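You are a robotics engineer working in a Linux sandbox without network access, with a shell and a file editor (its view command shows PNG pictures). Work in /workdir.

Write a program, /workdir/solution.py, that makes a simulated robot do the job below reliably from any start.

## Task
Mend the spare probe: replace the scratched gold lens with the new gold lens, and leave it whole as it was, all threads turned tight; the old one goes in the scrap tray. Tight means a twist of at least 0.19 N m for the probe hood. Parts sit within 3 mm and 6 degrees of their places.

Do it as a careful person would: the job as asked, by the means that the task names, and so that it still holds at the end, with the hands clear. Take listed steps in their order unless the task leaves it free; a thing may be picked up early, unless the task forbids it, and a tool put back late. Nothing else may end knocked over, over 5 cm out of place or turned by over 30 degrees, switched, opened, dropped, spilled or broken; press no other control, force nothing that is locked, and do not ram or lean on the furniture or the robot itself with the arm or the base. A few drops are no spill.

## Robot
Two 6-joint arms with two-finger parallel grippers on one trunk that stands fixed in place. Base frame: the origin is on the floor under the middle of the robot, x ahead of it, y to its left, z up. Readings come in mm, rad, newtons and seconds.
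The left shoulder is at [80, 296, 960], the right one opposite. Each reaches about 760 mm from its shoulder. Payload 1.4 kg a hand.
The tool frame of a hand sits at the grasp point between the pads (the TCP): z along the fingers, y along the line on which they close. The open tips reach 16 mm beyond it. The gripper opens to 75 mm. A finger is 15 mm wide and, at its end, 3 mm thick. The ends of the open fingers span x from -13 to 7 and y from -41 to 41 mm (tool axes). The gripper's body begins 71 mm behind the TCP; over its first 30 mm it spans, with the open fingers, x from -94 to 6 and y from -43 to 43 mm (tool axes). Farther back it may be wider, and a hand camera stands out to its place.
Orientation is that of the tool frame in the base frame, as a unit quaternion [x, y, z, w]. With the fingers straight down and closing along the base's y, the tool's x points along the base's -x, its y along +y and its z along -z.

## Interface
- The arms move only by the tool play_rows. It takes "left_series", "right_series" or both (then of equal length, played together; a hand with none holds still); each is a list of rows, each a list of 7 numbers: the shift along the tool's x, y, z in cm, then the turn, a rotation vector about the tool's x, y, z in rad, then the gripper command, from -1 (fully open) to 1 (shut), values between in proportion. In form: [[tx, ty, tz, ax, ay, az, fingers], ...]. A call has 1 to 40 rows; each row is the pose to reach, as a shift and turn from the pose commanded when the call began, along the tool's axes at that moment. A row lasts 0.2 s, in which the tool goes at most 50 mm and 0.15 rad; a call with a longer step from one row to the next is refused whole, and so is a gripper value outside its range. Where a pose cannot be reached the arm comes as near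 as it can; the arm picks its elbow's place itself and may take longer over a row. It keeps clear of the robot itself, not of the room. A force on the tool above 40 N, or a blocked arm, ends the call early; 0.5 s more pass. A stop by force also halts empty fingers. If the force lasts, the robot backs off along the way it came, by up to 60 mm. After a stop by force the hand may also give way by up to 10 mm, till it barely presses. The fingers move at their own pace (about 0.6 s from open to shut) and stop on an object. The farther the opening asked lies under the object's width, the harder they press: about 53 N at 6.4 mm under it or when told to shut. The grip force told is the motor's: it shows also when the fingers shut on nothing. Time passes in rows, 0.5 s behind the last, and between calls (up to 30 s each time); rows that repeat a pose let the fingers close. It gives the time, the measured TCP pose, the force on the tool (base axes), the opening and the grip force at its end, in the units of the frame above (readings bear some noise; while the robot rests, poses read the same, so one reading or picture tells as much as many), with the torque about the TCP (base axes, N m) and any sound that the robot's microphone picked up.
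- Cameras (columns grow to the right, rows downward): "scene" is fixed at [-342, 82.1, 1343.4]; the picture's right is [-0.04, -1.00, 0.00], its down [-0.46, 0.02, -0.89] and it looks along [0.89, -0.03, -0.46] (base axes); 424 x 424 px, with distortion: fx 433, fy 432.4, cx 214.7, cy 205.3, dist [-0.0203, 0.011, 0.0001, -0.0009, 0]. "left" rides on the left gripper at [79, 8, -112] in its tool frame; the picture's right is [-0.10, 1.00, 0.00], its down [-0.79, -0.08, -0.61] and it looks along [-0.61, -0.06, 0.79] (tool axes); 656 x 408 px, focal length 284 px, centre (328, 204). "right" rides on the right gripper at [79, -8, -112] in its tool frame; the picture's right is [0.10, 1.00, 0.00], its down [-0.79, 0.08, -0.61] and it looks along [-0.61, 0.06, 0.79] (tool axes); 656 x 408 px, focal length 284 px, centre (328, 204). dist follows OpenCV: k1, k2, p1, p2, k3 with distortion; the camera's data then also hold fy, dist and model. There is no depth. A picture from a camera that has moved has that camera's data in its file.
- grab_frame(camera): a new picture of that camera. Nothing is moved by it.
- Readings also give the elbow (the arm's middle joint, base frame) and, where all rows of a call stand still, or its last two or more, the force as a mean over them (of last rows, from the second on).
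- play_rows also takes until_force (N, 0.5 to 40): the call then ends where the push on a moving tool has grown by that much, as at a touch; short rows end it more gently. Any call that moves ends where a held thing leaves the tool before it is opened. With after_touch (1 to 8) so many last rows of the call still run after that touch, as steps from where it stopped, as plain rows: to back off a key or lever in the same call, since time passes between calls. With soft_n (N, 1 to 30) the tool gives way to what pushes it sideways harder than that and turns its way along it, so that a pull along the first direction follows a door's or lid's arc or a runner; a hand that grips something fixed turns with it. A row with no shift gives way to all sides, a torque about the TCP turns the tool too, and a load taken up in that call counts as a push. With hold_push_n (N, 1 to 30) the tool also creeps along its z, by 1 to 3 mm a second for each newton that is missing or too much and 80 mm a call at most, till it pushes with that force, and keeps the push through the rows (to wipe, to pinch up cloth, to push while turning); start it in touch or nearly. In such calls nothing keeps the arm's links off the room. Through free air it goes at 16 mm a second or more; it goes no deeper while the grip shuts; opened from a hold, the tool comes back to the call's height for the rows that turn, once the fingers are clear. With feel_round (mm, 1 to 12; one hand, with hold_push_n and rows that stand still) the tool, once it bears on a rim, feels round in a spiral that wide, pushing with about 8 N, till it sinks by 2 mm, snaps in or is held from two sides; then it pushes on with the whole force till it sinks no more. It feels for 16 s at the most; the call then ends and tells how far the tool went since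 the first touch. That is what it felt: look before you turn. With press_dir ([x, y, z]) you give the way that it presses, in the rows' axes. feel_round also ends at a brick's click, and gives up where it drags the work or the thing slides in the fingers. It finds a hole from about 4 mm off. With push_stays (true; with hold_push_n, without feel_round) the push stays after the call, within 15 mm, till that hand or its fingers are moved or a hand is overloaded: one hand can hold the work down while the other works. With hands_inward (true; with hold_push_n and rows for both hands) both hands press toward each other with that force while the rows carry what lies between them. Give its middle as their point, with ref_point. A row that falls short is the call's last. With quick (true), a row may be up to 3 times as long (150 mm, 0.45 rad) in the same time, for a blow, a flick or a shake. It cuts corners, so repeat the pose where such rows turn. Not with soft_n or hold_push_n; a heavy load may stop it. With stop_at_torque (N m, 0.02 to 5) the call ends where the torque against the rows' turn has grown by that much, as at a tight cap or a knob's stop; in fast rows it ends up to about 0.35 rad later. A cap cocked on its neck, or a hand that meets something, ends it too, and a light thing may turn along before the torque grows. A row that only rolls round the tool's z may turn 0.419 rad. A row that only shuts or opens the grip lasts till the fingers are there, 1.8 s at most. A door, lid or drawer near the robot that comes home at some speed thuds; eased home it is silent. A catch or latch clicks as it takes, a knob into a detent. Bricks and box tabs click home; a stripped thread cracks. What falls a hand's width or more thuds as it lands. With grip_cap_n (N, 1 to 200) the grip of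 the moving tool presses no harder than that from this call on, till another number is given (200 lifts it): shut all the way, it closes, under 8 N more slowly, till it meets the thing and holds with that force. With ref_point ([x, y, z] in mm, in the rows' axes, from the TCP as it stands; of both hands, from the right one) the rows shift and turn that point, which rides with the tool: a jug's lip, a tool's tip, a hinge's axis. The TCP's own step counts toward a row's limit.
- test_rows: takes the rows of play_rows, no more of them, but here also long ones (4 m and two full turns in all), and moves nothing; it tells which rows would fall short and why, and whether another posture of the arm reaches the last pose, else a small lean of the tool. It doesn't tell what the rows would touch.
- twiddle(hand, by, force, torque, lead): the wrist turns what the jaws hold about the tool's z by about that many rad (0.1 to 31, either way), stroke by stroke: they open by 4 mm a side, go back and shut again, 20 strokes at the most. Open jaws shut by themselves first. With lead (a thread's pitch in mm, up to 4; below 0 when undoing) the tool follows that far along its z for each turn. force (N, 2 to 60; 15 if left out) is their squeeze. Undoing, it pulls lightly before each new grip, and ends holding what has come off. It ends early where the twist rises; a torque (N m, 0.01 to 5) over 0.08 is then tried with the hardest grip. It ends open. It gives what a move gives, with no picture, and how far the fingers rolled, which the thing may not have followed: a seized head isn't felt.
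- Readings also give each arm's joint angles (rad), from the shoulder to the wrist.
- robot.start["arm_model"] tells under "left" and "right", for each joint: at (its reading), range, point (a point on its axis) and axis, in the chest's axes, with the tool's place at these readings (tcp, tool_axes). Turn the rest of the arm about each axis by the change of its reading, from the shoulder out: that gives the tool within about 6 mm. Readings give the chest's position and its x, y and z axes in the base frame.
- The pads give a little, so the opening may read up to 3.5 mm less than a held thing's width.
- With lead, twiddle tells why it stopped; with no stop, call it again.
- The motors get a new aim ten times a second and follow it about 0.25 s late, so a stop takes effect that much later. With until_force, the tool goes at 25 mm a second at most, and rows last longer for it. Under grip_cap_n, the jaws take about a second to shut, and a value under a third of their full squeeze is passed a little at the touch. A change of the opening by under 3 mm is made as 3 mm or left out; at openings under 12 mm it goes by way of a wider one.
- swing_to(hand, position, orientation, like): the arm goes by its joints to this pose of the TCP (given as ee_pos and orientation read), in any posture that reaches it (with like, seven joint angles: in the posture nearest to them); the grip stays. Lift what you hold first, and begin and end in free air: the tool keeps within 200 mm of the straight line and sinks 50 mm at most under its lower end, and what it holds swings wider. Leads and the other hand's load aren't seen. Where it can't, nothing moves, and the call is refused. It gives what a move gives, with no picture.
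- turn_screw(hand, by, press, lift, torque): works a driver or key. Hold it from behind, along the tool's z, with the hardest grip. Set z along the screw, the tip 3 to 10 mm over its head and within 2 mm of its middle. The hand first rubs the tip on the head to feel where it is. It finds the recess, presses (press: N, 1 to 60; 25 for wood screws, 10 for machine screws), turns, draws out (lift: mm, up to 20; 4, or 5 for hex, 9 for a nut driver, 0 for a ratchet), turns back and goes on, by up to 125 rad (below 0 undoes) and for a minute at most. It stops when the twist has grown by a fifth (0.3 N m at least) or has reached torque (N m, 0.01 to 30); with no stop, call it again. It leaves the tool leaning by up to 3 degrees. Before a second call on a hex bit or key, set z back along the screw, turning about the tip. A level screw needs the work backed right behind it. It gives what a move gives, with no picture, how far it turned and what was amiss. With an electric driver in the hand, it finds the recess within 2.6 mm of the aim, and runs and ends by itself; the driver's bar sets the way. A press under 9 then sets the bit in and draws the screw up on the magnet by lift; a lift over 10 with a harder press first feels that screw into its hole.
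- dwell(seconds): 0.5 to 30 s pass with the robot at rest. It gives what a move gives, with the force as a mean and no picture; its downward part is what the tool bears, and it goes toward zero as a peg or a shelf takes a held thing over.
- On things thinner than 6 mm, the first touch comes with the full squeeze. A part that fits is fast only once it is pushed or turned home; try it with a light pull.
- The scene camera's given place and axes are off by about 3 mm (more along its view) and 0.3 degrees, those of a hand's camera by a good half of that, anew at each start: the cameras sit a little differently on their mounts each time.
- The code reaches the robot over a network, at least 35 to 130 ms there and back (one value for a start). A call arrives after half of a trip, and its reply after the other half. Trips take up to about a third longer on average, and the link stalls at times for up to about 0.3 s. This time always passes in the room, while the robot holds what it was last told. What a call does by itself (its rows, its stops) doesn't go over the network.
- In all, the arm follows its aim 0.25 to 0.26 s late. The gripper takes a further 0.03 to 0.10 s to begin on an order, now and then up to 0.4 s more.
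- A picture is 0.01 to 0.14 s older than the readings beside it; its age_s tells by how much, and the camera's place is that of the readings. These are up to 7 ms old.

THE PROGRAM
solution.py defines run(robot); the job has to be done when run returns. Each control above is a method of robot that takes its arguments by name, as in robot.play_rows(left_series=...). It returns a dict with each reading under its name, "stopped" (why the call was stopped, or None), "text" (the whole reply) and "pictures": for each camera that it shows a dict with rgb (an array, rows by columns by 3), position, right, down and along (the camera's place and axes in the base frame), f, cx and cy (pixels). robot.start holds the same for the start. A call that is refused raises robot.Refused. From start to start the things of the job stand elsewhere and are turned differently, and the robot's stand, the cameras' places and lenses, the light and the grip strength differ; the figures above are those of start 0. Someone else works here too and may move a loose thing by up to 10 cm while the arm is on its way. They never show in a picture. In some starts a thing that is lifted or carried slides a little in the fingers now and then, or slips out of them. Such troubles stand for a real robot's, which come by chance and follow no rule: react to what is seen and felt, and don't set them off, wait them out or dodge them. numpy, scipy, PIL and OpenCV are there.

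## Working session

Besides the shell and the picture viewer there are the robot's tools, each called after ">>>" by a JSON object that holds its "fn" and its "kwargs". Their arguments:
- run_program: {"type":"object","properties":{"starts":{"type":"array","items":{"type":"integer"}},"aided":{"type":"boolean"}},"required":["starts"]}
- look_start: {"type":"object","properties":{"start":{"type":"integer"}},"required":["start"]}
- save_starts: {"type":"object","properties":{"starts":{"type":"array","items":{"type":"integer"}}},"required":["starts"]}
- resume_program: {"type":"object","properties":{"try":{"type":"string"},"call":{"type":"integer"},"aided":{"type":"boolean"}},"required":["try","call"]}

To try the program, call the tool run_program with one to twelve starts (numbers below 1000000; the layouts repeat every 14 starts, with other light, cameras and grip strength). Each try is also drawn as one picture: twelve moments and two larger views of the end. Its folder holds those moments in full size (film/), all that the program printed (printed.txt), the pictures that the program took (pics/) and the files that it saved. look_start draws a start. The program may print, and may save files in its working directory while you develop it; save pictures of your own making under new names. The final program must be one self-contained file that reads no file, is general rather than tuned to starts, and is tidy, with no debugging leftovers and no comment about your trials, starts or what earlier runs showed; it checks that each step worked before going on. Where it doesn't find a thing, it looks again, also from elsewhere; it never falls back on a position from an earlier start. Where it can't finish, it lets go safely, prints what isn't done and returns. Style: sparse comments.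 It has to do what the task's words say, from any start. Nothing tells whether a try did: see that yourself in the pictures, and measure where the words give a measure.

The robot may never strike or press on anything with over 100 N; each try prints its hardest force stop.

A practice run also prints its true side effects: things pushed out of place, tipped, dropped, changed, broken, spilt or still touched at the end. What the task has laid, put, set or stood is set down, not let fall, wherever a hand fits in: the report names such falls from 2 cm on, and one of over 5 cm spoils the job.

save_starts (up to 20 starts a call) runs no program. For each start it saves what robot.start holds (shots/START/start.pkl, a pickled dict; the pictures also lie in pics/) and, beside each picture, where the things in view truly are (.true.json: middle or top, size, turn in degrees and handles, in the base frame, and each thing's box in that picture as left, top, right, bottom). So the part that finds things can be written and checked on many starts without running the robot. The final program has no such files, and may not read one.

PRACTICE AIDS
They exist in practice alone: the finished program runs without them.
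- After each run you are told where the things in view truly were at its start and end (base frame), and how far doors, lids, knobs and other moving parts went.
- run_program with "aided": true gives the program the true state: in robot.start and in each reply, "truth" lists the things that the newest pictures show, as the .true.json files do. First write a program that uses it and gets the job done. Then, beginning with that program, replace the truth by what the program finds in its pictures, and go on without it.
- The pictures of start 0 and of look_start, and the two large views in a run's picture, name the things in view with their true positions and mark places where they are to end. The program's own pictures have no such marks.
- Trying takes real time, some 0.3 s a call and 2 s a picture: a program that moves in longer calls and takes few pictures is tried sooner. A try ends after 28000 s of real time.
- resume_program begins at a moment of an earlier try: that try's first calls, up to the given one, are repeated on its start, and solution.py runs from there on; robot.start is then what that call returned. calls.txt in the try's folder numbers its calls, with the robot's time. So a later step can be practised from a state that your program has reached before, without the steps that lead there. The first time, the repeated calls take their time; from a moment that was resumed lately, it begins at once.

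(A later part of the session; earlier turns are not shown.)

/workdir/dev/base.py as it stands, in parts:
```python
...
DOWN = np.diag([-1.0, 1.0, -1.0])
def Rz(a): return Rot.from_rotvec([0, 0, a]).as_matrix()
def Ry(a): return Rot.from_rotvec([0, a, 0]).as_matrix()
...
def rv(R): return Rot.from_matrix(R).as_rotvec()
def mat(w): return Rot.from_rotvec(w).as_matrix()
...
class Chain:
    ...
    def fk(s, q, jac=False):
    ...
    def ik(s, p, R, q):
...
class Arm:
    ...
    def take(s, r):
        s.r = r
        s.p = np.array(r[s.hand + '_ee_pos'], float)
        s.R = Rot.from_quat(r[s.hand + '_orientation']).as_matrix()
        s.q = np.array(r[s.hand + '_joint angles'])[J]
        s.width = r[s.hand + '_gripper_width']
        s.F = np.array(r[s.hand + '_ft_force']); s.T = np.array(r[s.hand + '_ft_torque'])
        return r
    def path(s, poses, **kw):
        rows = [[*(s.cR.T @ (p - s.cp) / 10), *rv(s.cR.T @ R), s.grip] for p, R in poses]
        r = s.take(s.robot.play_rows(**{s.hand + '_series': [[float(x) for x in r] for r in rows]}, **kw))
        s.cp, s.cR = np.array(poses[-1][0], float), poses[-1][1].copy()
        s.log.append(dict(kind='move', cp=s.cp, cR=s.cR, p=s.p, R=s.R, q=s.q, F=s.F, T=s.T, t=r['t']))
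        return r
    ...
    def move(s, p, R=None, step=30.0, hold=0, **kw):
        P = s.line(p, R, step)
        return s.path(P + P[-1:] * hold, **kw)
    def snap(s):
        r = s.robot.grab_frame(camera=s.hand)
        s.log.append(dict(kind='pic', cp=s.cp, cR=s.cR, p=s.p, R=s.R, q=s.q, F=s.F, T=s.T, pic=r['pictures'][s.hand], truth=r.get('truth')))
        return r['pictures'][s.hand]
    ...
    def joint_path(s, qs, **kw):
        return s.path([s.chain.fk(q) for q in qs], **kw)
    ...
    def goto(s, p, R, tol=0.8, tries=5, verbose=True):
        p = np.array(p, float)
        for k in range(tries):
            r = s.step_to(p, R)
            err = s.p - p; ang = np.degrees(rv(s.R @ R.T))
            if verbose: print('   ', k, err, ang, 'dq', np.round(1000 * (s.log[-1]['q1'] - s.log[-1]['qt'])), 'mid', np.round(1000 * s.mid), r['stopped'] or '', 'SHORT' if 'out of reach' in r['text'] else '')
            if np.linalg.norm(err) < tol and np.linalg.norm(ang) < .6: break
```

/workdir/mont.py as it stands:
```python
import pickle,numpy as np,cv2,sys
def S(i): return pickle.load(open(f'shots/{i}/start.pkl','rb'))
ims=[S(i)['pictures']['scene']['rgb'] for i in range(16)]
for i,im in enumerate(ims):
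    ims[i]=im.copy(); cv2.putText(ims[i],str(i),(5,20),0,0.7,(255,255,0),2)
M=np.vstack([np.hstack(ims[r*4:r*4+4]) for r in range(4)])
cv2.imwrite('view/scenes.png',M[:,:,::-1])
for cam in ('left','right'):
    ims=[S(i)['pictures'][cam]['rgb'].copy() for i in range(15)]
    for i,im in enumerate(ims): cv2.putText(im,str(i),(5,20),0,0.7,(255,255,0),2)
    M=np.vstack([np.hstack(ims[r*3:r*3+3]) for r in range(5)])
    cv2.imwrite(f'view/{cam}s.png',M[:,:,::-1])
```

```bash
cd /workdir; d=$(ls -d runs/* | tail -1); head -45 $d/printed.txt; python3 dev/ba.py $d | cut -c1-130
```

```text
target [433.46 165.46 927.06]
    0 [ 1.14 -0.56 -2.76] [-0.13  0.34  0.02] dq [-2. 11. -6. -0. -5. -2.] mid [-1.  5. -3. -0. -2. -1.]  
    1 [ 0.64 -1.96 -0.46] [-0.09 -0.07 -0.3 ] dq [ 3.  3. -4. -2. -1. -2.] mid [ 1.  7. -5. -0. -3. -1.]  
    2 [-0.96  1.74  1.44] [0.01 0.16 0.02] dq [-3. -5.  1.  6. -1. -3.] mid [-1.  5. -4.  3. -3. -1.]  
    3 [ 0.54 -2.06 -0.06] [-0.19 -0.31 -0.3 ] dq [ 4. -1.  2. -7. -1. -1.] mid [ 1.  4. -3. -1. -3. -1.]  
    4 [-1.06  1.34 -1.76] [0.29 0.54 0.02] dq [-2.  5. -0.  6.  0. -1.] mid [ 0.  7. -3.  2. -3. -1.]  
target [433.35 156.71 927.92]
    0 [-2.85  0.69 -2.92] [0.58 1.09 0.02] dq [ 2. 11. -4. 15.  0.  2.] mid [ 1. 12. -5. 10. -3.  0.]  
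    1 [2.85 0.49 2.28] [-0.5  -1.01  0.34] dq [ -4. -10.   5. -15.   0.   2.] mid [-1.  7. -3.  2. -3.  0.]  
    2 [-0.65 -0.41  0.78] [-0.01 -0.16  0.02] dq [ 2. -5.  4. -2.  1.  2.] mid [ 0.  5. -1.  1. -3.  0.]  
    3 [-1.45  2.59 -0.62] [0.28 0.38 0.34] dq [-4. -1.  4.  5.  1.  2.] mid [-2.  4.  2.  3. -3.  0.]  
    4 [ 0.45 -1.61 -2.22] [-0.09 -0.07  0.02] dq [ 3.  4.  3. -8. -1.  3.] mid [-0.  6.  3. -1. -3.  0.]  
target [430.13 170.75 934.27]
    0 [0.67 0.65 4.43] [-0.2  -0.47 -0.14] dq [-2. -9. -4.  4.  0. -4.] mid [-1.  2.  1.  1. -3. -2.]  
    1 [ 0.17 -1.95 -3.57] [ 0.16 -0.01 -0.39] dq [  5.   5.   7. -11.   3.  -1.] mid [ 1.  4.  5. -4. -3. -2.]  
    2 [-3.13  1.85 -0.77] [0.32 0.87 0.02] dq [-1.  1.  2. 13. -1. -1.] mid [ 1.  5.  5.  2. -3. -2.]  
    3 [ 1.67 -2.55  1.13] [-0.28 -0.38 -0.3 ] dq [ 3.  2. -7. -2. -1. -2.] mid [ 2.  6.  2.  1. -3. -2.]  
    4 [0.87 2.05 2.13] [-0.01 -0.16  0.02] dq [-5. -3. -3.  4.  1. -5.] mid [-0.  4.  0.  3. -3. -2.]  
target [428.5  167.75 925.58]
    0 [ 2.9   0.95 -3.08] [-0.01 -0.16  0.43] dq [ -5.   9.  -1. -10.   1.   2.] mid [-3.  8. -1. -2. -3. -1.]  
    1 [-2.5  -0.75  1.12] [ 0.19  0.31 -0.14] dq [ 5. -2. -0.  9.  1.  2.] mid [-0.  7. -1.  2. -3. -1.]  
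    2 [ 2.3  -0.85 -0.48] [-0.22 -0.63  0.1 ] dq [ -0.  -1.   3. -14.   1.   2.] mid [-0.  7. -1. -4. -3. -1.]  
    3 [-1.6   0.95 -0.08] [0.28 0.38 0.02] dq [0. 1. 0. 7. 1. 1.] mid [-0.  7. -1. -1. -3. -1.]  
    4 [-0.1   0.15 -0.18] [0.  0.  0.1] dq [-0. -0.  1. -1.  0.  1.] mid [-0.  7. -1. -1. -3. -1.]  
target [434.04 171.77 916.42]
    0 [ 1.36  0.63 -1.02] [-0.01 -0.16 -0.14] dq [-2.  1.  2. -6.  1. -5.] mid [-2.  8.  0. -4. -3. -3.]  
    1 [-0.34 -0.57  3.28] [-0.19 -0.31 -0.39] dq [ 2. -9.  1.  2. -1. -5.] mid [-1.  3.  1. -3. -3. -3.]  
    2 [ 1.36  0.23 -1.62] [ 0.16 -0.01 -0.14] dq [-1.  6. -2. -3.  3. -3.] mid [-1.  6.  1. -4. -3. -3.]  
    3 [-3.24 -1.67  1.38] [ 0.04  0.48 -0.55] dq [ 6. -4. -0. 12. -3. -3.] mid [ 2.  4.  1.  1. -5. -3.]  
    4 [-1.04  0.63 -2.92] [ 0.54  0.6  -0.23] dq [ 1.  9. -1.  6.  4. -2.] mid [ 3.  9.  1.  4. -3. -3.]  
target [419.61 144.61 931.65]
    0 [-3.51 -0.81  1.55] [-0.24  0.1   0.34] dq [  4. -11.  10.   1.  -4.  10.] mid [ 5.  3.  6.  4. -5.  2.]  
    1 [-0.11  2.09 -0.95] [ 0.5   0.12 -0.14] dq [-2.  1.  3.  2.  7. -4.] mid [ 4.  4.  7.  4. -2. -0.]  
    2 [ 0.89 -1.61  0.25] [-0.26 -0.22 -0.3 ] dq [ 2. -0. -1. -4. -2. -4.] mid [ 5.  4.  7.  2. -3. -0.]  
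    3 [0.29 3.69 0.05] [0.5  0.12 0.1 ] dq [-6. -0.  1.  5.  7. -4.] mid [ 2.  4.  7.  5.  0. -0.]  
    4 [ 1.99 -1.51 -0.05] [-0.37 -0.46 -0.23] dq [  0.  -1.   0. -10.  -2.  -4.] mid [ 2.  4.  7. -0. -0. -0.]  
target [440.34 170.1  934.57]
    0 [-1.74  3.6  -1.27] [0.45 0.53 0.18] dq [-5. -0.  7.  5.  3. -2.] mid [-1.  4. 11.  3. -0. -1.]  
    1 [ 1.06 -1.3   0.13] [-0.28 -0.38 -0.14] dq [ 1. -2.  3. -8. -2. -1.] mid [ 0.  4. 12. -2. -1. -1.]  
    2 [1.26 1.5  0.33] [ 0.06 -0.25  0.18] dq [-4. -1.  0. -3.  3. -0.] mid [-2.  3. 12. -3. -1. -1.]  
    3 [-0.84 -0.9  -0.37] [ 0.01  0.16 -0.23] dq [ 3.  0.  1.  1. -1. -1.] mid [-0.  4. 12. -2. -2. -1.]  
    4 [0.96 1.4  0.13] [ 0.07 -0.09  0.18] dq [-3.  1. -2. -0.  2. -0.] mid [-2.  4. 12. -2. -2. -1.]  
target [434.24 158.71 926.4 ]
    0 [ 3.26 -5.51  6.1 ] [-0.76 -1.23 -0.3 ] dq [  8.  -5. -17.  -3.  -2.   2.] mid [ 2.  1.  4. -4. -3.  0.]  
    1 [ 1.26  1.69 -1.4 ] [0.53 0.44 0.34] dq [ -3.  15. -16.  12.   5.   3.] mid [ 0.  8. -4.  2. -0.  0.]  
14
[  4.14   3.39 748.  ] 2.05086973198893
rt0 5 [430.1 159.2 937.2] dcam [  -7.02  -84.09 -263.51] dtcp [  -0.1   -41.75 -284.95] rot [19.99 -2.54  1.43] q [ 0.46  0.52  1.
rt0 4 [432.4 166.8 925.3] dcam [ -13.58  -88.52 -254.25] dtcp [  -4.05  -42.07 -275.65] rot [21.2  -4.64 -0.63] q [ 0.45  0.54  1.
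rt0 5 [433.8 155.1 925.7] dcam [ -13.65  -76.57 -255.01] dtcp [  -1.93  -35.64 -275.25] rot [19.23 -4.32  2.39] q [ 0.47  0.56  1.
rt0 5 [431.  172.8 936.4] dcam [ -10.31  -94.47 -265.11] dtcp [  -1.91  -47.28 -286.58] rot [21.86 -3.28  1.34] q [ 0.44  0.51  1.
rt0 5 [428.4 167.9 925.4] dcam [  -7.94  -89.85 -255.75] dtcp [  -1.1   -41.94 -277.27] rot [22.12 -2.67  1.09] q [ 0.45  0.52  1.
rt0 4 [433.  172.4 913.5] dcam [ -15.07  -93.99 -243.9 ] dtcp [  -5.16  -40.88 -266.41] rot [24.02 -4.81 -0.78] q [ 0.44  0.54  1.
rt0 5 [421.6 143.1 931.6] dcam [  -0.71  -65.02 -258.78] dtcp [   2.13  -31.89 -275.93] rot [15.6  -1.32  0.03] q [ 0.51  0.53  1.
rt0 4 [441.3 171.5 934.7] dcam [ -21.49  -93.48 -262.55] dtcp [  -8.81  -45.96 -284.41] rot [21.62 -6.07 -0.66] q [ 0.43  0.55  1.
rt0 5 [433.5 157.5 923.2] dcam [ -14.25  -79.18 -252.87] dtcp [  -1.78  -35.61 -274.02] rot [20.42 -4.65  2.48] q [ 0.47  0.56  1.
rt0 5 [429.1 161.7 925.4] dcam [  -8.07  -83.59 -255.56] dtcp [  -1.34  -39.64 -276.12] rot [20.37 -2.64  1.03] q [ 0.47  0.52  1.
rt0 5 [431.3 159.5 924.6] dcam [ -10.85  -81.11 -254.3 ] dtcp [  -1.32  -37.27 -275.14] rot [20.51 -3.53  1.96] q [ 0.47  0.53  1.
rt0 5 [429.6 154.  925.7] dcam [ -10.78  -74.71 -254.92] dtcp [  -0.4   -35.31 -274.53] rot [18.55 -3.95  1.89] q [ 0.48  0.56  1.
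rt0 5 [433.4 160.5 927. ] dcam [ -13.5   -82.75 -255.92] dtcp [  -2.83  -39.23 -277.1 ] rot [20.37 -4.08  1.88] q [ 0.46  0.55  1.
rt0 5 [433.4 157.7 925. ] dcam [ -14.25  -79.16 -254.56] dtcp [  -2.14  -36.44 -275.39] rot [20.04 -4.5   2.43] q [ 0.47  0.55  1.
```

```bash
cd /workdir; ls runs/006_start0/pics/*left.png | sed -n '2p;5p' | xargs python3 dev/mont.py -c 2
```

```text
(no output)
```

View /workdir/view/m.png

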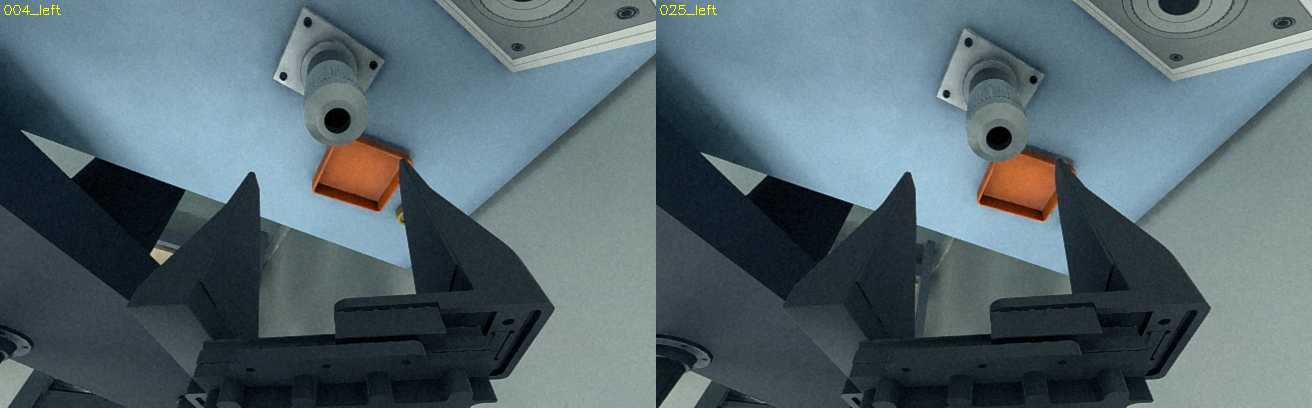

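```bash
cd /workdir; cat > dev/quick.py <<'E'

from scipy.optimize import least_squares
import itertools
def blobs(rgb):
    g=cv2.GaussianBlur(rgb.astype(np.float32)[...,1],(0,0),0.6)
    bg=cv2.morphologyEx(g,cv2.MORPH_CLOSE,cv2.getStructuringElement(cv2.MORPH_ELLIPSE,(41,41)))
    n,lab,st,c=cv2.connectedComponentsWithStats((g<0.5*bg).astype(np.uint8))
    out=[]
    Y,X=np.mgrid[:g.shape[0],:g.shape[1]]
    for i in range(1,n):
        if not 15<st[i,4]<900: continue
        m=(lab==i).astype(np.uint8); ys,xs=np.nonzero(m)
        ev=np.linalg.eigvalsh(np.cov(xs,ys))
        if st[i,4]/(4*np.pi*np.sqrt(ev[0]*ev[1]+1e-9))<0.93 or ev[0]/ev[1]<.3: continue
        d=cv2.dilate(m,np.ones((5,5)))>0; ring=(cv2.dilate(m,np.ones((7,7)))>0)&~d
        hi=np.median(g[ring]); lo=np.percentile(g[m>0],60)
        if np.percentile(g[ring],10)<0.6*hi: continue
        w=np.clip((hi-g)/(hi-lo),0,1)*d; w[w<.15]=0
        out.append([(w*X).sum()/w.sum(),(w*Y).sum()/w.sum(),w.sum()])
    return np.array(out)
def cam(p): return np.array(p['position']),Rot.from_matrix(np.c_[p['right'],p['down'],p['along']]).as_matrix()
def proj(X,c,R,p):
    Y=(X-c)@R
    return np.c_[p['cx']+p['f']*Y[:,0]/Y[:,2],p['cy']+p['f']*Y[:,1]/Y[:,2]]
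def quick_pose(p,P):
    a,b,h=34.5,25.4,748
    X=np.array([[a,b,h],[a,-b,h],[-a,b,h],[-a,-b,h],[0,0,869.3]])@Rz(np.radians(-45)).T+[P[0],P[1],0]
    B=blobs(p['rgb']); c,R=cam(p); uv=proj(X,c,R,p); best=None
    for hb in B[B[:,2]>150]:
        if np.linalg.norm(hb[:2]-uv[4])>70: continue
        S=B[(B[:,2]<150)&(np.linalg.norm(B[:,:2]-uv[:4].mean(0),axis=1)<120)]
        for ids in itertools.combinations(range(4),3):
            for js in itertools.permutations(range(len(S)),3):
                d=S[list(js),:2]-uv[list(ids)]
                if np.abs(d-d.mean(0)).max()>10: continue
                U=np.vstack([S[list(js),:2],hb[:2]]); XX=X[list(ids)+[4]]
                s=least_squares(lambda v:np.r_[(proj(XX,c+v[:3],mat(v[3:])@R,p)-U).ravel(),v[:3]/100],np.zeros(6))
                if best is None or s.cost<best.cost: best=s
    if best is None: return None
    return c+best.x[:3],mat(best.x[3:])@R,best.cost
def offset(a,P):
    p=a.snap(); c,R=cam(p); ct,Rt,cost=quick_pose(p,P)
    M=Rt@R.T; tcp=ct+M@(a.p-c)
    print('offset',tcp-a.p,np.degrees(rv(M)),cost)
    return tcp-a.p,M
E
cat dev/base.py dev/quick.py > solution.py; cat >> solution.py <<'E'

def run(robot):
    a = Arm(robot, 'left')
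    T = {t['name']: t for t in robot.start['truth'] if 'centre' in t}
    P = np.array(T['probe hood']['centre'])
    def tell(r):
        print('>>', ' | '.join(l for l in r['text'].split('\n') if not l.startswith(('right', 'chest', 'left_elbow'))), r['stopped'])
    try:
        a.move([a.p[0] + 60, a.p[1] - 50, 970], DOWN)
        R = Rz(np.radians(-100)) @ DOWN
        a.move([P[0], P[1], 925.], R)
        d, M = offset(a, P)
        a.goto(np.array([P[0], P[1], 905.]) - d, M.T @ R, tries=2)
        d, M = offset(a, P)
        a.goto(np.array([P[0], P[1], 880.]) - d, M.T @ R, tries=2); a.snap()
        a.goto(np.array([P[0], P[1], 848.]) - d, M.T @ R, tries=3); a.snap()
        a.grip = 1
        tell(a.path([(a.cp, a.cR)], grip_cap_n=30)); a.snap()
        for k in range(4):
            r = a.take(robot.twiddle(hand='left', by=-6.0, force=30, lead=-2.0, torque=0.6)); tell(r)
            a.snap(); print([t for t in a.log[-1]['truth'] if t['name'] == 'probe hood'])
    finally:
        pickle.dump(dict(log=a.log, model=robot.start['arm_model'], truth=T), open('log.pkl', 'wb'))
E
```

```text
(no output)
```

>>> {"fn": "run_program", "kwargs": {"starts": [0], "aided": true}}

```text
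start 0: the program ran to its end; ended at 245 s after 23 calls; force stops 0; side effects: none; picture: runs/007_start0/film.png
truly, at the start (base frame, mm): gold lens middle [500.0, -53.0, 750.0], turned 78.0 degrees; red stop ring middle [442.0, 159.0, 849.0], turned -45.0 degrees; probe hood middle [442.0, 159.0, 837.0], turned -45.0 degrees; scrap tray top [450.0, 34.0, 743.0], turned -38.0 degrees; leaflet middle [553.0, 325.0, 873.0], turned -47.0 degrees; scrap tray middle [450.0, 34.0, 752.0], turned -38.0 degrees
truly, at the end (base frame, mm): gold lens middle [500.0, -53.0, 750.0], turned 78.0 degrees; red stop ring middle [442.0, 159.0, 849.0], turned -45.0 degrees; probe hood middle [442.0, 159.0, 838.0], turned -101.0 degrees; scrap tray top [450.0, 34.0, 743.0], turned -38.0 degrees; scrap tray middle [450.0, 34.0, 752.0], turned -38.0 degrees; leaflet middle [553.0, 325.0, 873.0], turned -47.0 degrees; sphere case middle [131.0, 315.0, 752.0], turned -47.0 degrees; brown mailer right inner wall middle [93.0, 416.0, 741.0], turned to 0.0 degrees (shut 90.0, open 0.0)
truly, parts that move: brown mailer right inner wall turns from 90 (shut) to 0 (open) degrees: 0 at the start, 0 to 0 on the way, 0 at the end
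5] | left_orientation: [0.757, 0.653, -0.019, -0.009] | left_ft_force: [-0.7, -1.0, 0.2] | left_mean force: [0.3, -0.6, -1.04] | left_ft_torque: [0.11, -0.12, 0.02] | left_gripper_width: 43.5 | left_grasp_force: 31.7 | left_joint angles: [0.422, 0.651, 0.0, 1.435, 1.087, 1.543, -1.299] | left joints allow a turn about the tool's z of: [0.698, -3.491] None
>> t: 65.2 | left_ee_pos: [443.6, 158.2, 841.5] | left_orientation: [-0.655, 0.755, -0.003, -0.014] | left_ft_force: [2.3, -0.4, -0.3] | left_ft_torque: [0.01, -0.13, -0.06] | left_gripper_width: 43.2 | left_grasp_force: 30.5 | left_joint angles: [0.236, 0.611, 0.0, 1.59, 0.953, 1.545, 1.665] | fingers rolled: -3.508 | strokes: 5 | stopped: the arm has no room for the strokes the arm has no room for the strokes
[{'name': 'probe hood', 'centre': [442.0, 159.0, 838.0], 'size': [44.0, 44.0, 65.0], 'yaw': 134.0, 'tilt': 0, 'foot_top_z': [805.0, 870.0]}]
>> t: 137.9 | left_ee_pos: [447.6, 162.1, 836.9] | left_orientation: [0.744, -0.668, 0.003, 0.007] | left_ft_force: [1.8, -0.5, 1.1] | left_mean force: [1.85, 0.01, 1.41] | left_ft_torque: [-0.03, 0.04, -0.06] | left_gripper_width: 74.9 | left_grasp_force: 0.0 | left_joint angles: [0.236, 0.578, 0.0, 1.66, 0.904, 1.557, 1.913] | fingers rolled: -1.204 | strokes: 3 None
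[{'name': 'probe hood', 'centre': [442.0, 159.0, 838.0], 'size': [44.0, 44.0, 65.0], 'yaw': -162.0, 'tilt': 0, 'foot_top_z': [805.0, 870.0]}]
>> t: 173.2 | left_ee_pos: [443.1, 155.4, 834.1] | left_orientation: [-0.651, 0.759, 0.01, -0.01] | left_ft_force: [-2.0, -1.5, 0.1] | left_ft_torque: [-0.08, -0.38, -0.06] | left_gripper_width: 43.2 | left_grasp_force: 25.9 | left_joint angles: [0.251, 0.635, 0.0, 1.576, 0.958, 1.566, 1.67] | fingers rolled: -0.733 | strokes: 3 | stopped: the arm has no room for the strokes the arm has no room for the strokes
[{'name': 'probe hood', 'centre': [442.0, 159.0, 838.0], 'size': [44.0, 44.0, 65.0], 'yaw': -124.0, 'tilt': 0, 'foot_top_z': [806.0, 870.0]}]
>> t: 244.4 | left_ee_pos: [444.6, 154.5, 818.1] | left_orientation: [0.779, -0.627, -0.005, 0.013] | left_ft_force: [-0.4, -0.2, 0.1] | left_mean force: [-0.59, 0.48, 0.96] | left_ft_torque: [0.0, 0.01, -0.01] | left_gripper_width: 74.9 | left_grasp_force: 0.0 | left_joint angles: [0.258, 0.609, 0.0, 1.691, 0.862, 1.552, 2.046] | fingers rolled: -0.506 | strokes: 3 None
[{'name': 'probe hood', 'centre': [442.0, 159.0, 838.0], 'size': [44.0, 44.0, 65.0], 'yaw': -101.0, 'tilt': 0, 'foot_top_z': [806.0, 870.0]}]
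```

```bash
cd /workdir; head -14 runs/007_start0/printed.txt | cut -c1-250; ls runs/007_start0/pics/*left.png | tail -9 | xargs python3 dev/mont.py -c 3 --crop 130 0 560 350 -s 1.2
```

```text
offset [ -1.54  -9.76 -10.13] [ 0.14 -2.11 -1.24] 0.1794154459234474
    0 [ 1.16  1.54 -4.93] [0.1  0.25 0.32] dq [-5. 10.  4. -9. -0.  1.] mid [-2.  5.  2. -5.  0.  0.]  
    1 [-4.14  0.44 -0.73] [ 0.3   0.88 -0.33] dq [ 3. -1.  5. 12. -1. -3.] mid [-1.  4.  5.  1.  0.  0.]  
offset [ -0.99 -10.15 -10.43] [ 0.34 -2.33 -1.43] 0.24318971839667033
    0 [ 2.51  0.75 -0.23] [-0.04 -0.1  -0.03] dq [ -4.   7. -10.   2.   0.  -4.] mid [-3.  8. -0.  2.  0.  0.]  
    1 [ 3.31 -1.65  1.77] [-0.18 -0.82 -0.34] dq [ 2. -1. -6. -7.  3. -4.] mid [-2.  7. -3. -2.  0.  0.]  
    0 [-0.69  1.25 -2.63] [-0.02  0.06 -0.03] dq [ -2.  -1.  12. -10.  -1.  -3.] mid [-3.  7.  3. -7. -0.  0.]  
    1 [-3.69  0.45 -1.83] [ 0.51  0.83 -0.45] dq [ 4.  4.  4. 10.  2. -4.] mid [-1.  9.  5. -2. -0.  0.]  
    2 [1.81 0.05 1.17] [-0.13 -0.33 -0.02] dq [-2. -1. -4. -2.  0. -2.] mid [-2.  8.  3. -3. -0.  0.]  
>> t: 17.0 | left_ee_pos: [443.4, 169.2, 860.5] | left_orientation: [0.757, 0.653, -0.019, -0.009] | left_ft_force: [-0.7, -1.0, 0.2] | left_mean force: [0.3, -0.6, -1.04] | left_ft_torque: [0.11, -0.12, 0.02] | left_gripper_width: 43.5 | left_grasp_
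>> t: 65.2 | left_ee_pos: [443.6, 158.2, 841.5] | left_orientation: [-0.655, 0.755, -0.003, -0.014] | left_ft_force: [2.3, -0.4, -0.3] | left_ft_torque: [0.01, -0.13, -0.06] | left_gripper_width: 43.2 | left_grasp_force: 30.5 | left_joint angles: [0.
[{'name': 'probe hood', 'centre': [442.0, 159.0, 838.0], 'size': [44.0, 44.0, 65.0], 'yaw': 134.0, 'tilt': 0, 'foot_top_z': [805.0, 870.0]}]
>> t: 137.9 | left_ee_pos: [447.6, 162.1, 836.9] | left_orientation: [0.744, -0.668, 0.003, 0.007] | left_ft_force: [1.8, -0.5, 1.1] | left_mean force: [1.85, 0.01, 1.41] | left_ft_torque: [-0.03, 0.04, -0.06] | left_gripper_width: 74.9 | left_grasp_
[{'name': 'probe hood', 'centre': [442.0, 159.0, 838.0], 'size': [44.0, 44.0, 65.0], 'yaw': -162.0, 'tilt': 0, 'foot_top_z': [805.0, 870.0]}]
```

View /workdir/view/m.png

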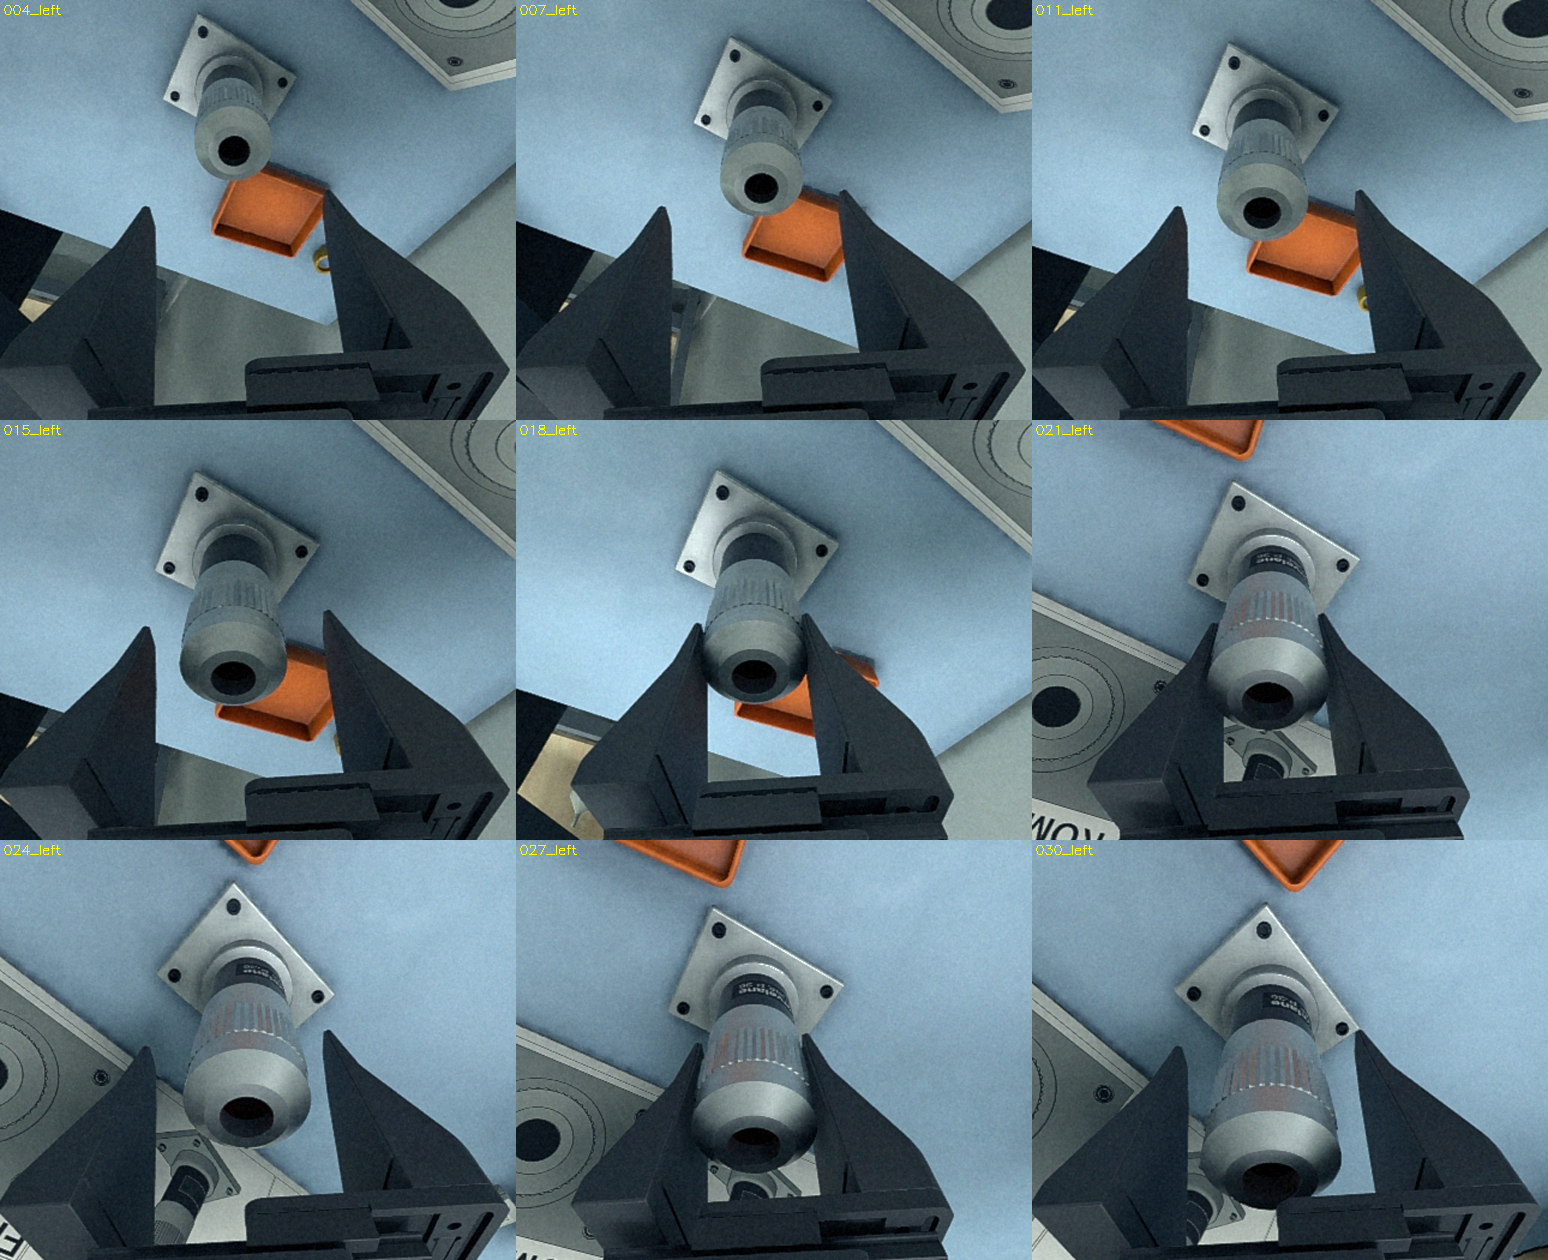

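```bash
cd /workdir
cat >> dev/base.py <<'E'

    dq = np.zeros(6)
    def true(s):
        return s.chain.fk(s.chain.ik(s.p, s.R, s.q) + s.dq)
    def track(s, poses, hold=1, **kw):
        if not hasattr(s, 'mid'): s.mid = np.zeros(6)
        q = s.chain.ik(s.p, s.R, s.q); Q = [q]
        for p, R in poses:
            Q.append(s.chain.ik(np.array(p, float), R, Q[-1] + s.dq) - s.dq)
        Q = np.array(Q); sg = np.clip(np.diff(Q, axis=0) / .002, -1, 1)
        qs = list(Q[1:] - s.mid + sg * s.BAND)
        qs = [np.clip(x, s.chain.range[:, 0] + .005, s.chain.range[:, 1] - .005) for x in qs]
        p0, R0 = s.chain.fk(qs[0])
        if np.linalg.norm(p0 - s.cp) > 45 or np.linalg.norm(rv(R0 @ s.cR.T)) > .14: qs = [(s.chain.ik(s.cp, s.cR, q) + qs[0]) / 2] + qs
        r = s.joint_path(qs + qs[-1:] * hold, **kw)
        s.log[-1].update(Q=Q, qc=qs[-1], sg=sg[-1])
        return r
    def go(s, p, R, step=15., turn=.09, **kw):
        p0, R0 = s.true(); d = np.asarray(p, float) - p0; w = rv(R @ R0.T)
        n = int(max(2, np.ceil(np.linalg.norm(d) / step), np.ceil(np.linalg.norm(w) / turn)))
        r = s.track([(p0 + d * k / n, mat(w * k / n) @ R0) for k in range(1, n + 1)], **kw)
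        p1, R1 = s.true()
        print('go', np.array(p), 'err', p1 - p, np.degrees(rv(R1 @ R.T)), 'F', s.F, 'T', s.T, 'w', s.width, r['stopped'] or '', 'SHORT' if 'out of reach' in r['text'] else '')
        return r
    def jaws(s, width, **kw):
        s.grip = 1 - 2 * width / 75
        return s.path([(s.cp, s.cR)], **kw)
E
cat >> dev/quick.py <<'E'
def calib(a,P):
    p=a.snap(); c,R=cam(p); ct,Rt,cost=quick_pose(p,P)
    M=Rt@R.T; tcp=ct+M@(a.p-c)
    a.dq=a.chain.ik(tcp,M@a.R,a.q)-a.chain.ik(a.p,a.R,a.q)
    print('dq',np.round(1000*a.dq),cost)
def tell(r):
    print('>>', ' | '.join(l for l in r['text'].split('\n') if not l.startswith(('right', 'chest', 'left_elbow', 'left_joint', 'left_ori', 'left joints'))), r['stopped'])
def truth(a,name):
    t=[t for t in a.log[-1]['truth'] if t['name']==name]
    return t and (t[0]['centre'],t[0]['yaw'],t[0]['tilt'],t[0]['foot_top_z'])
def down(psi): return Rz(np.radians(psi))@DOWN
E
cat dev/base.py dev/quick.py > solution.py; cat >> solution.py <<'E'

def run(robot):
    a = Arm(robot, 'left')
    T = {t['name']: t for t in robot.start['truth'] if 'centre' in t}
    P = np.array(T['probe hood']['centre'])
    at = lambda z: np.array([P[0], P[1], z])
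    try:
        a.move([a.p[0] + 60, a.p[1] - 50, 970], DOWN)
        a.move(at(925.), down(-100))
        calib(a, P)
        a.go(at(890), down(-110)); calib(a, P)
        z = 846.
        for k in range(8):
            a.go(at(z), down(-110)); a.go(at(z), down(-110))
            a.jaws(0, grip_cap_n=25)
            a.go(at(z + .5), down(-100), turn=.03)
            a.go(at(z + .5), down(-20)); a.go(at(z + 1), down(70))
            a.snap(); print(k, truth(a, 'probe hood'))
            a.go(at(z + 12), down(70), step=4)
            a.snap(); print(k, truth(a, 'probe hood'))
            if truth(a, 'probe hood')[0][2] > 846: break
            a.go(at(z + 1), down(70), step=4)
            a.jaws(70)
            a.go(at(z), down(-20))
            z += .5
        a.go(at(z + 40), down(70), step=4); a.snap()
        a.go(at(z + 70), down(70), step=4); a.snap()
    finally:
        pickle.dump(dict(log=a.log, model=robot.start['arm_model'], truth=T), open('log.pkl', 'wb'))
E
```

```text
(no output)
```

>>> {"fn": "run_program", "kwargs": {"starts": [0], "aided": true}}

```text
start 0: the program ran to its end; ended at 227 s after 102 calls; force stops 0; side effects: pr hood is still touched; picture: runs/008_start0/film.png
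truly, at the start (base frame, mm): gold lens middle [500.0, -53.0, 750.0], turned 78.0 degrees; red stop ring middle [442.0, 159.0, 849.0], turned -45.0 degrees; probe hood middle [442.0, 159.0, 837.0], turned -45.0 degrees; scrap tray top [450.0, 34.0, 743.0], turned -38.0 degrees; leaflet middle [553.0, 325.0, 873.0], turned -47.0 degrees; scrap tray middle [450.0, 34.0, 752.0], turned -38.0 degrees
truly, at the end (base frame, mm): gold lens middle [500.0, -53.0, 750.0], turned 78.0 degrees; blue lens middle [442.0, 159.0, 834.0], turned -53.0 degrees; red stop ring middle [443.0, 158.0, 849.0], turned -54.0 degrees; probe hood middle [440.0, 176.0, 909.0], turned -35.0 degrees; scratched gold lens middle [442.0, 159.0, 819.0], turned -50.0 degrees; scrap tray top [450.0, 34.0, 743.0], turned -38.0 degrees; leaflet middle [553.0, 325.0, 873.0], turned -47.0 degrees; scrap tray middle [450.0, 34.0, 752.0], turned -38.0 degrees; optical flat case middle [202.0, 385.0, 749.0], turned -47.0 degrees; sphere case middle [131.0, 315.0, 752.0], turned -47.0 degrees
 0, [808.0, 872.0])
go [442.  159.  860.5] err [ -7.68 -14.96 -15.03] [-2.22  1.39 -1.4 ] F [ -2.3  -5.7 -10.4] T [-0.3  -0.29 -0.1 ] w 42.2  
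5 ([442.0, 159.0, 840.0], -36.0, 0, [808.0, 872.0])
go [442.  159.  849.5] err [ -7.38 -15.17  -4.31] [-2.16  1.3  -1.49] F [-1.  -6.3 -5.2] T [-0.25 -0.09 -0.1 ] w 42.2  
go [442.  159.  848.5] err [-4.05 -0.71 -2.07] [-0.12  0.65 -0.04] F [-3.7  1.  -0.7] T [ 0.    0.01 -0.01] w 70.4  
go [442. 159. 849.] err [-0.03 -1.19 -0.69] [-0.4   0.2   0.31] F [ 4.5 -2.5 -0.7] T [-0.01  0.04  0.03] w 70.4  
go [442. 159. 849.] err [-2.58  1.08 -2.8 ] [0.09 0.52 0.05] F [ 3.4 -1.6 -0.3] T [-0.02  0.03 -0.01] w 70.4  
go [442.  159.  849.5] err [-4.31  2.74 -3.95] [ 0.51  0.73 -0.06] F [-4.7  2.6  0.1] T [-0.15 -0.21 -0.11] w 42.2  
go [442.  159.  849.5] err [-11.03  -5.21  -4.44] [ 0.09  1.77 -0.53] F [-6.6 -1.   0.9] T [ 0.22 -0.16 -0.11] w 42.6  
go [442. 159. 850.] err [ -6.15 -14.72  -6.13] [-1.89  0.92 -2.12] F [ 1.8 -4.1 -3.8] T [-0.27 -0.5  -0.02] w 42.2  
6 ([442.0, 159.0, 841.0], 143.0, 0, [808.0, 873.0])
go [442. 159. 861.] err [ -7.23 -14.17 -16.6 ] [-1.81  1.39 -1.39] F [ -2.9  -4.4 -14.2] T [-0.34 -0.32 -0.05] w 42.2  
6 ([442.0, 159.0, 841.0], 144.0, 0, [808.0, 873.0])
go [442. 159. 850.] err [ -7.03 -14.18  -5.99] [-1.81  1.39 -1.39] F [ 0.3 -6.9 -9. ] T [-0.23 -0.19 -0.07] w 42.2  
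go [442. 159. 849.] err [-4.32  0.61 -2.58] [ 0.13  0.72 -0.04] F [-4.7  1.4 -0.6] T [ 0.01 -0.04  0.05] w 70.4  
go [442.  159.  849.5] err [-0.68  0.08 -1.36] [-0.21 -0.08  0.31] F [ 3.7 -1.7  0.5] T [0.05 0.04 0.05] w 70.4  
go [442.  159.  849.5] err [-0.97  0.6  -1.85] [-0.01  0.04 -0.01] F [-1.4  0.7 -0.6] T [-0.05 -0.05  0.06] w 70.4  
go [442. 159. 850.] err [-4.22  2.8  -2.5 ] [0.6 0.8 0.1] F [-5.3  2.8  0.2] T [-0.16 -0.51 -0.11] w 42.2  
go [442. 159. 850.] err [-10.9   -4.96  -2.98] [ 0.25  1.97 -0.78] F [-7.4 -0.5 -4.1] T [ 0.16 -0.12 -0.13] w 42.6  
go [442.  159.  850.5] err [ -6.   -14.44  -2.3 ] [-2.34  0.76 -1.29] F [ 3.4 -5.2 -1.3] T [-0.12  0.05 -0.09] w 42.2  
7 ([442.0, 160.0, 844.0], -36.0, 0, [812.0, 877.0])
go [442.  159.  861.5] err [ -6.29 -10.8   -3.89] [-1.89  1.33 -0.82] F [ 0.3 -3.1 -3.1] T [-0.2  -0.02 -0.01] w 42.2  
7 ([442.0, 164.0, 853.0], -36.0, 1, [821.0, 886.0])
go [442.  159.  889.5] err [-5.31 -0.42 -6.13] [-0.06  1.3  -0.12] F [ 0.8 -1.5 -2.8] T [-0.09 -0.01 -0.03] w 42.2  
go [442.  159.  919.5] err [-5.9  -0.27 -7.52] [ 0.04  1.78 -0.22] F [ 0.4 -0.6 -3. ] T [-0.06 -0.04 -0.03] w 42.2
```

```bash
cd /workdir; grep -E '^[0-9] |^dq' runs/008_start0/printed.txt | cut -c1-100 | awk 'NR<3||NR%2==1'; ls runs/008_start0/pics/*left.png | tail -4 | xargs python3 dev/mont.py -c 4 --crop 240 20 440 280 -s 2.3
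```

```text
dq [ 31. -21.  75. -86.  19.   9.] 0.1794154459234474
dq [ 41. -27.  81. -91.  26.  13.] 0.3344554507342968
0 ([442.0, 159.0, 838.0], 135.0, 0, [805.0, 870.0])
1 ([442.0, 159.0, 838.0], -44.0, 0, [806.0, 870.0])
2 ([442.0, 159.0, 839.0], 141.0, 0, [806.0, 871.0])
3 ([442.0, 159.0, 839.0], -37.0, 0, [807.0, 871.0])
4 ([442.0, 159.0, 840.0], 143.0, 0, [807.0, 872.0])
5 ([442.0, 159.0, 840.0], -37.0, 0, [808.0, 872.0])
6 ([442.0, 159.0, 841.0], 143.0, 0, [808.0, 873.0])
7 ([442.0, 160.0, 844.0], -36.0, 0, [812.0, 877.0])
```

View /workdir/view/m.png

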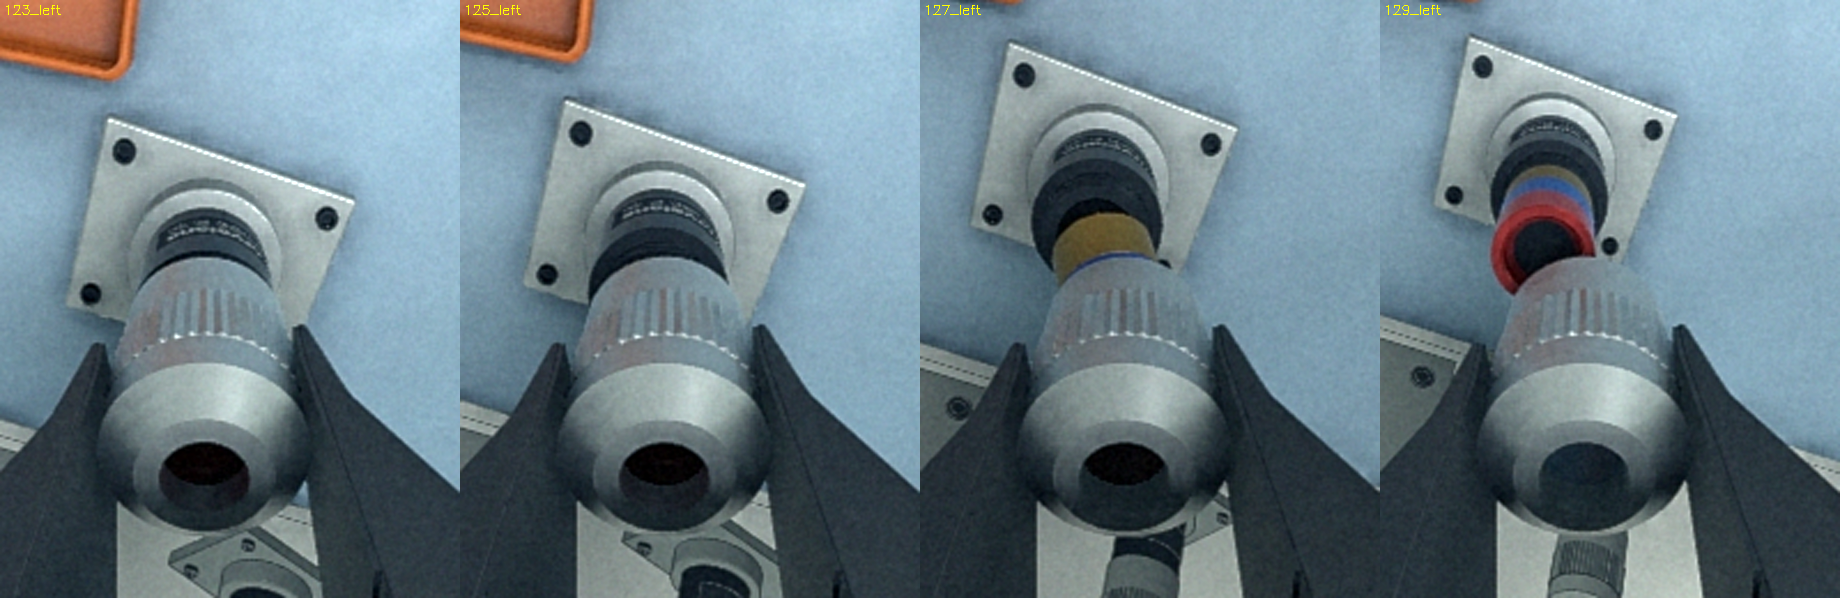

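```bash
cd /workdir
cat dev/base.py dev/quick.py > solution.py; cat >> solution.py <<'E'

def run(robot):
    a = Arm(robot, 'left')
    P = np.array([442, 159., 0])
    at = lambda z, dx=0, dy=0: np.array([P[0] + dx, P[1] + dy, z])
    a.dq = np.array([41, -27, 81, -91, 26, 13]) / 1000
    a.grip = 1
    try:
        a.go(at(925, -120, 60), down(30)); a.snap()
        a.go(at(810, -120, 60), down(30)); a.snap()
        for z in (795, 788, 782, 776, 770):
            a.go(at(z, -120, 60), down(30), step=3); a.snap(); print(truth(a, 'probe hood'))
            if truth(a, 'probe hood')[3][0] <= 740: break
        a.jaws(75); a.snap()
        a.go(at(840, -120, 60), down(30)); a.snap()
        a.go(at(910, -120, 60), down(30)); a.snap()
        for psi, z, back in ((80, 900, 10), (45, 890, 0), (45, 890, 40), (0, 890, 20), (-45, 900, 0), (-45, 890, 40), (-90, 890, 20), (-135, 900, 20), (-135, 860, 0), (-135, 840, 0)):
            R = down(psi)
            a.go(at(z) + R[:, 0] * back * 1.0, R); a.snap()
        a.go(at(910), down(-90))
        a.go(at(900, -60, 0), down(-20)); a.snap()
        a.go(at(850, -70, 0), Rz(np.radians(-20)) @ Ry(-.3) @ DOWN); a.snap()
        a.go(at(830, -60, 0), Rz(np.radians(-20)) @ Ry(-.5) @ DOWN); a.snap()
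        a.go(at(900, -60, 0), down(-20))
        L = np.array([500, -53, 0.])
        R = Rz(np.radians(-40)) @ Ry(-.45) @ DOWN
        a.go(at(900, 0, -100), R)
        a.go(L + [-20, 15, 830], R); a.snap()
        a.go(L + [-10, 8, 790], R); a.snap()
        a.go(L + [0, 0, 770], R); a.snap()
    finally:
        pickle.dump(dict(log=a.log, model=robot.start['arm_model']), open('log.pkl', 'wb'))
E
```

```text
(no output)
```

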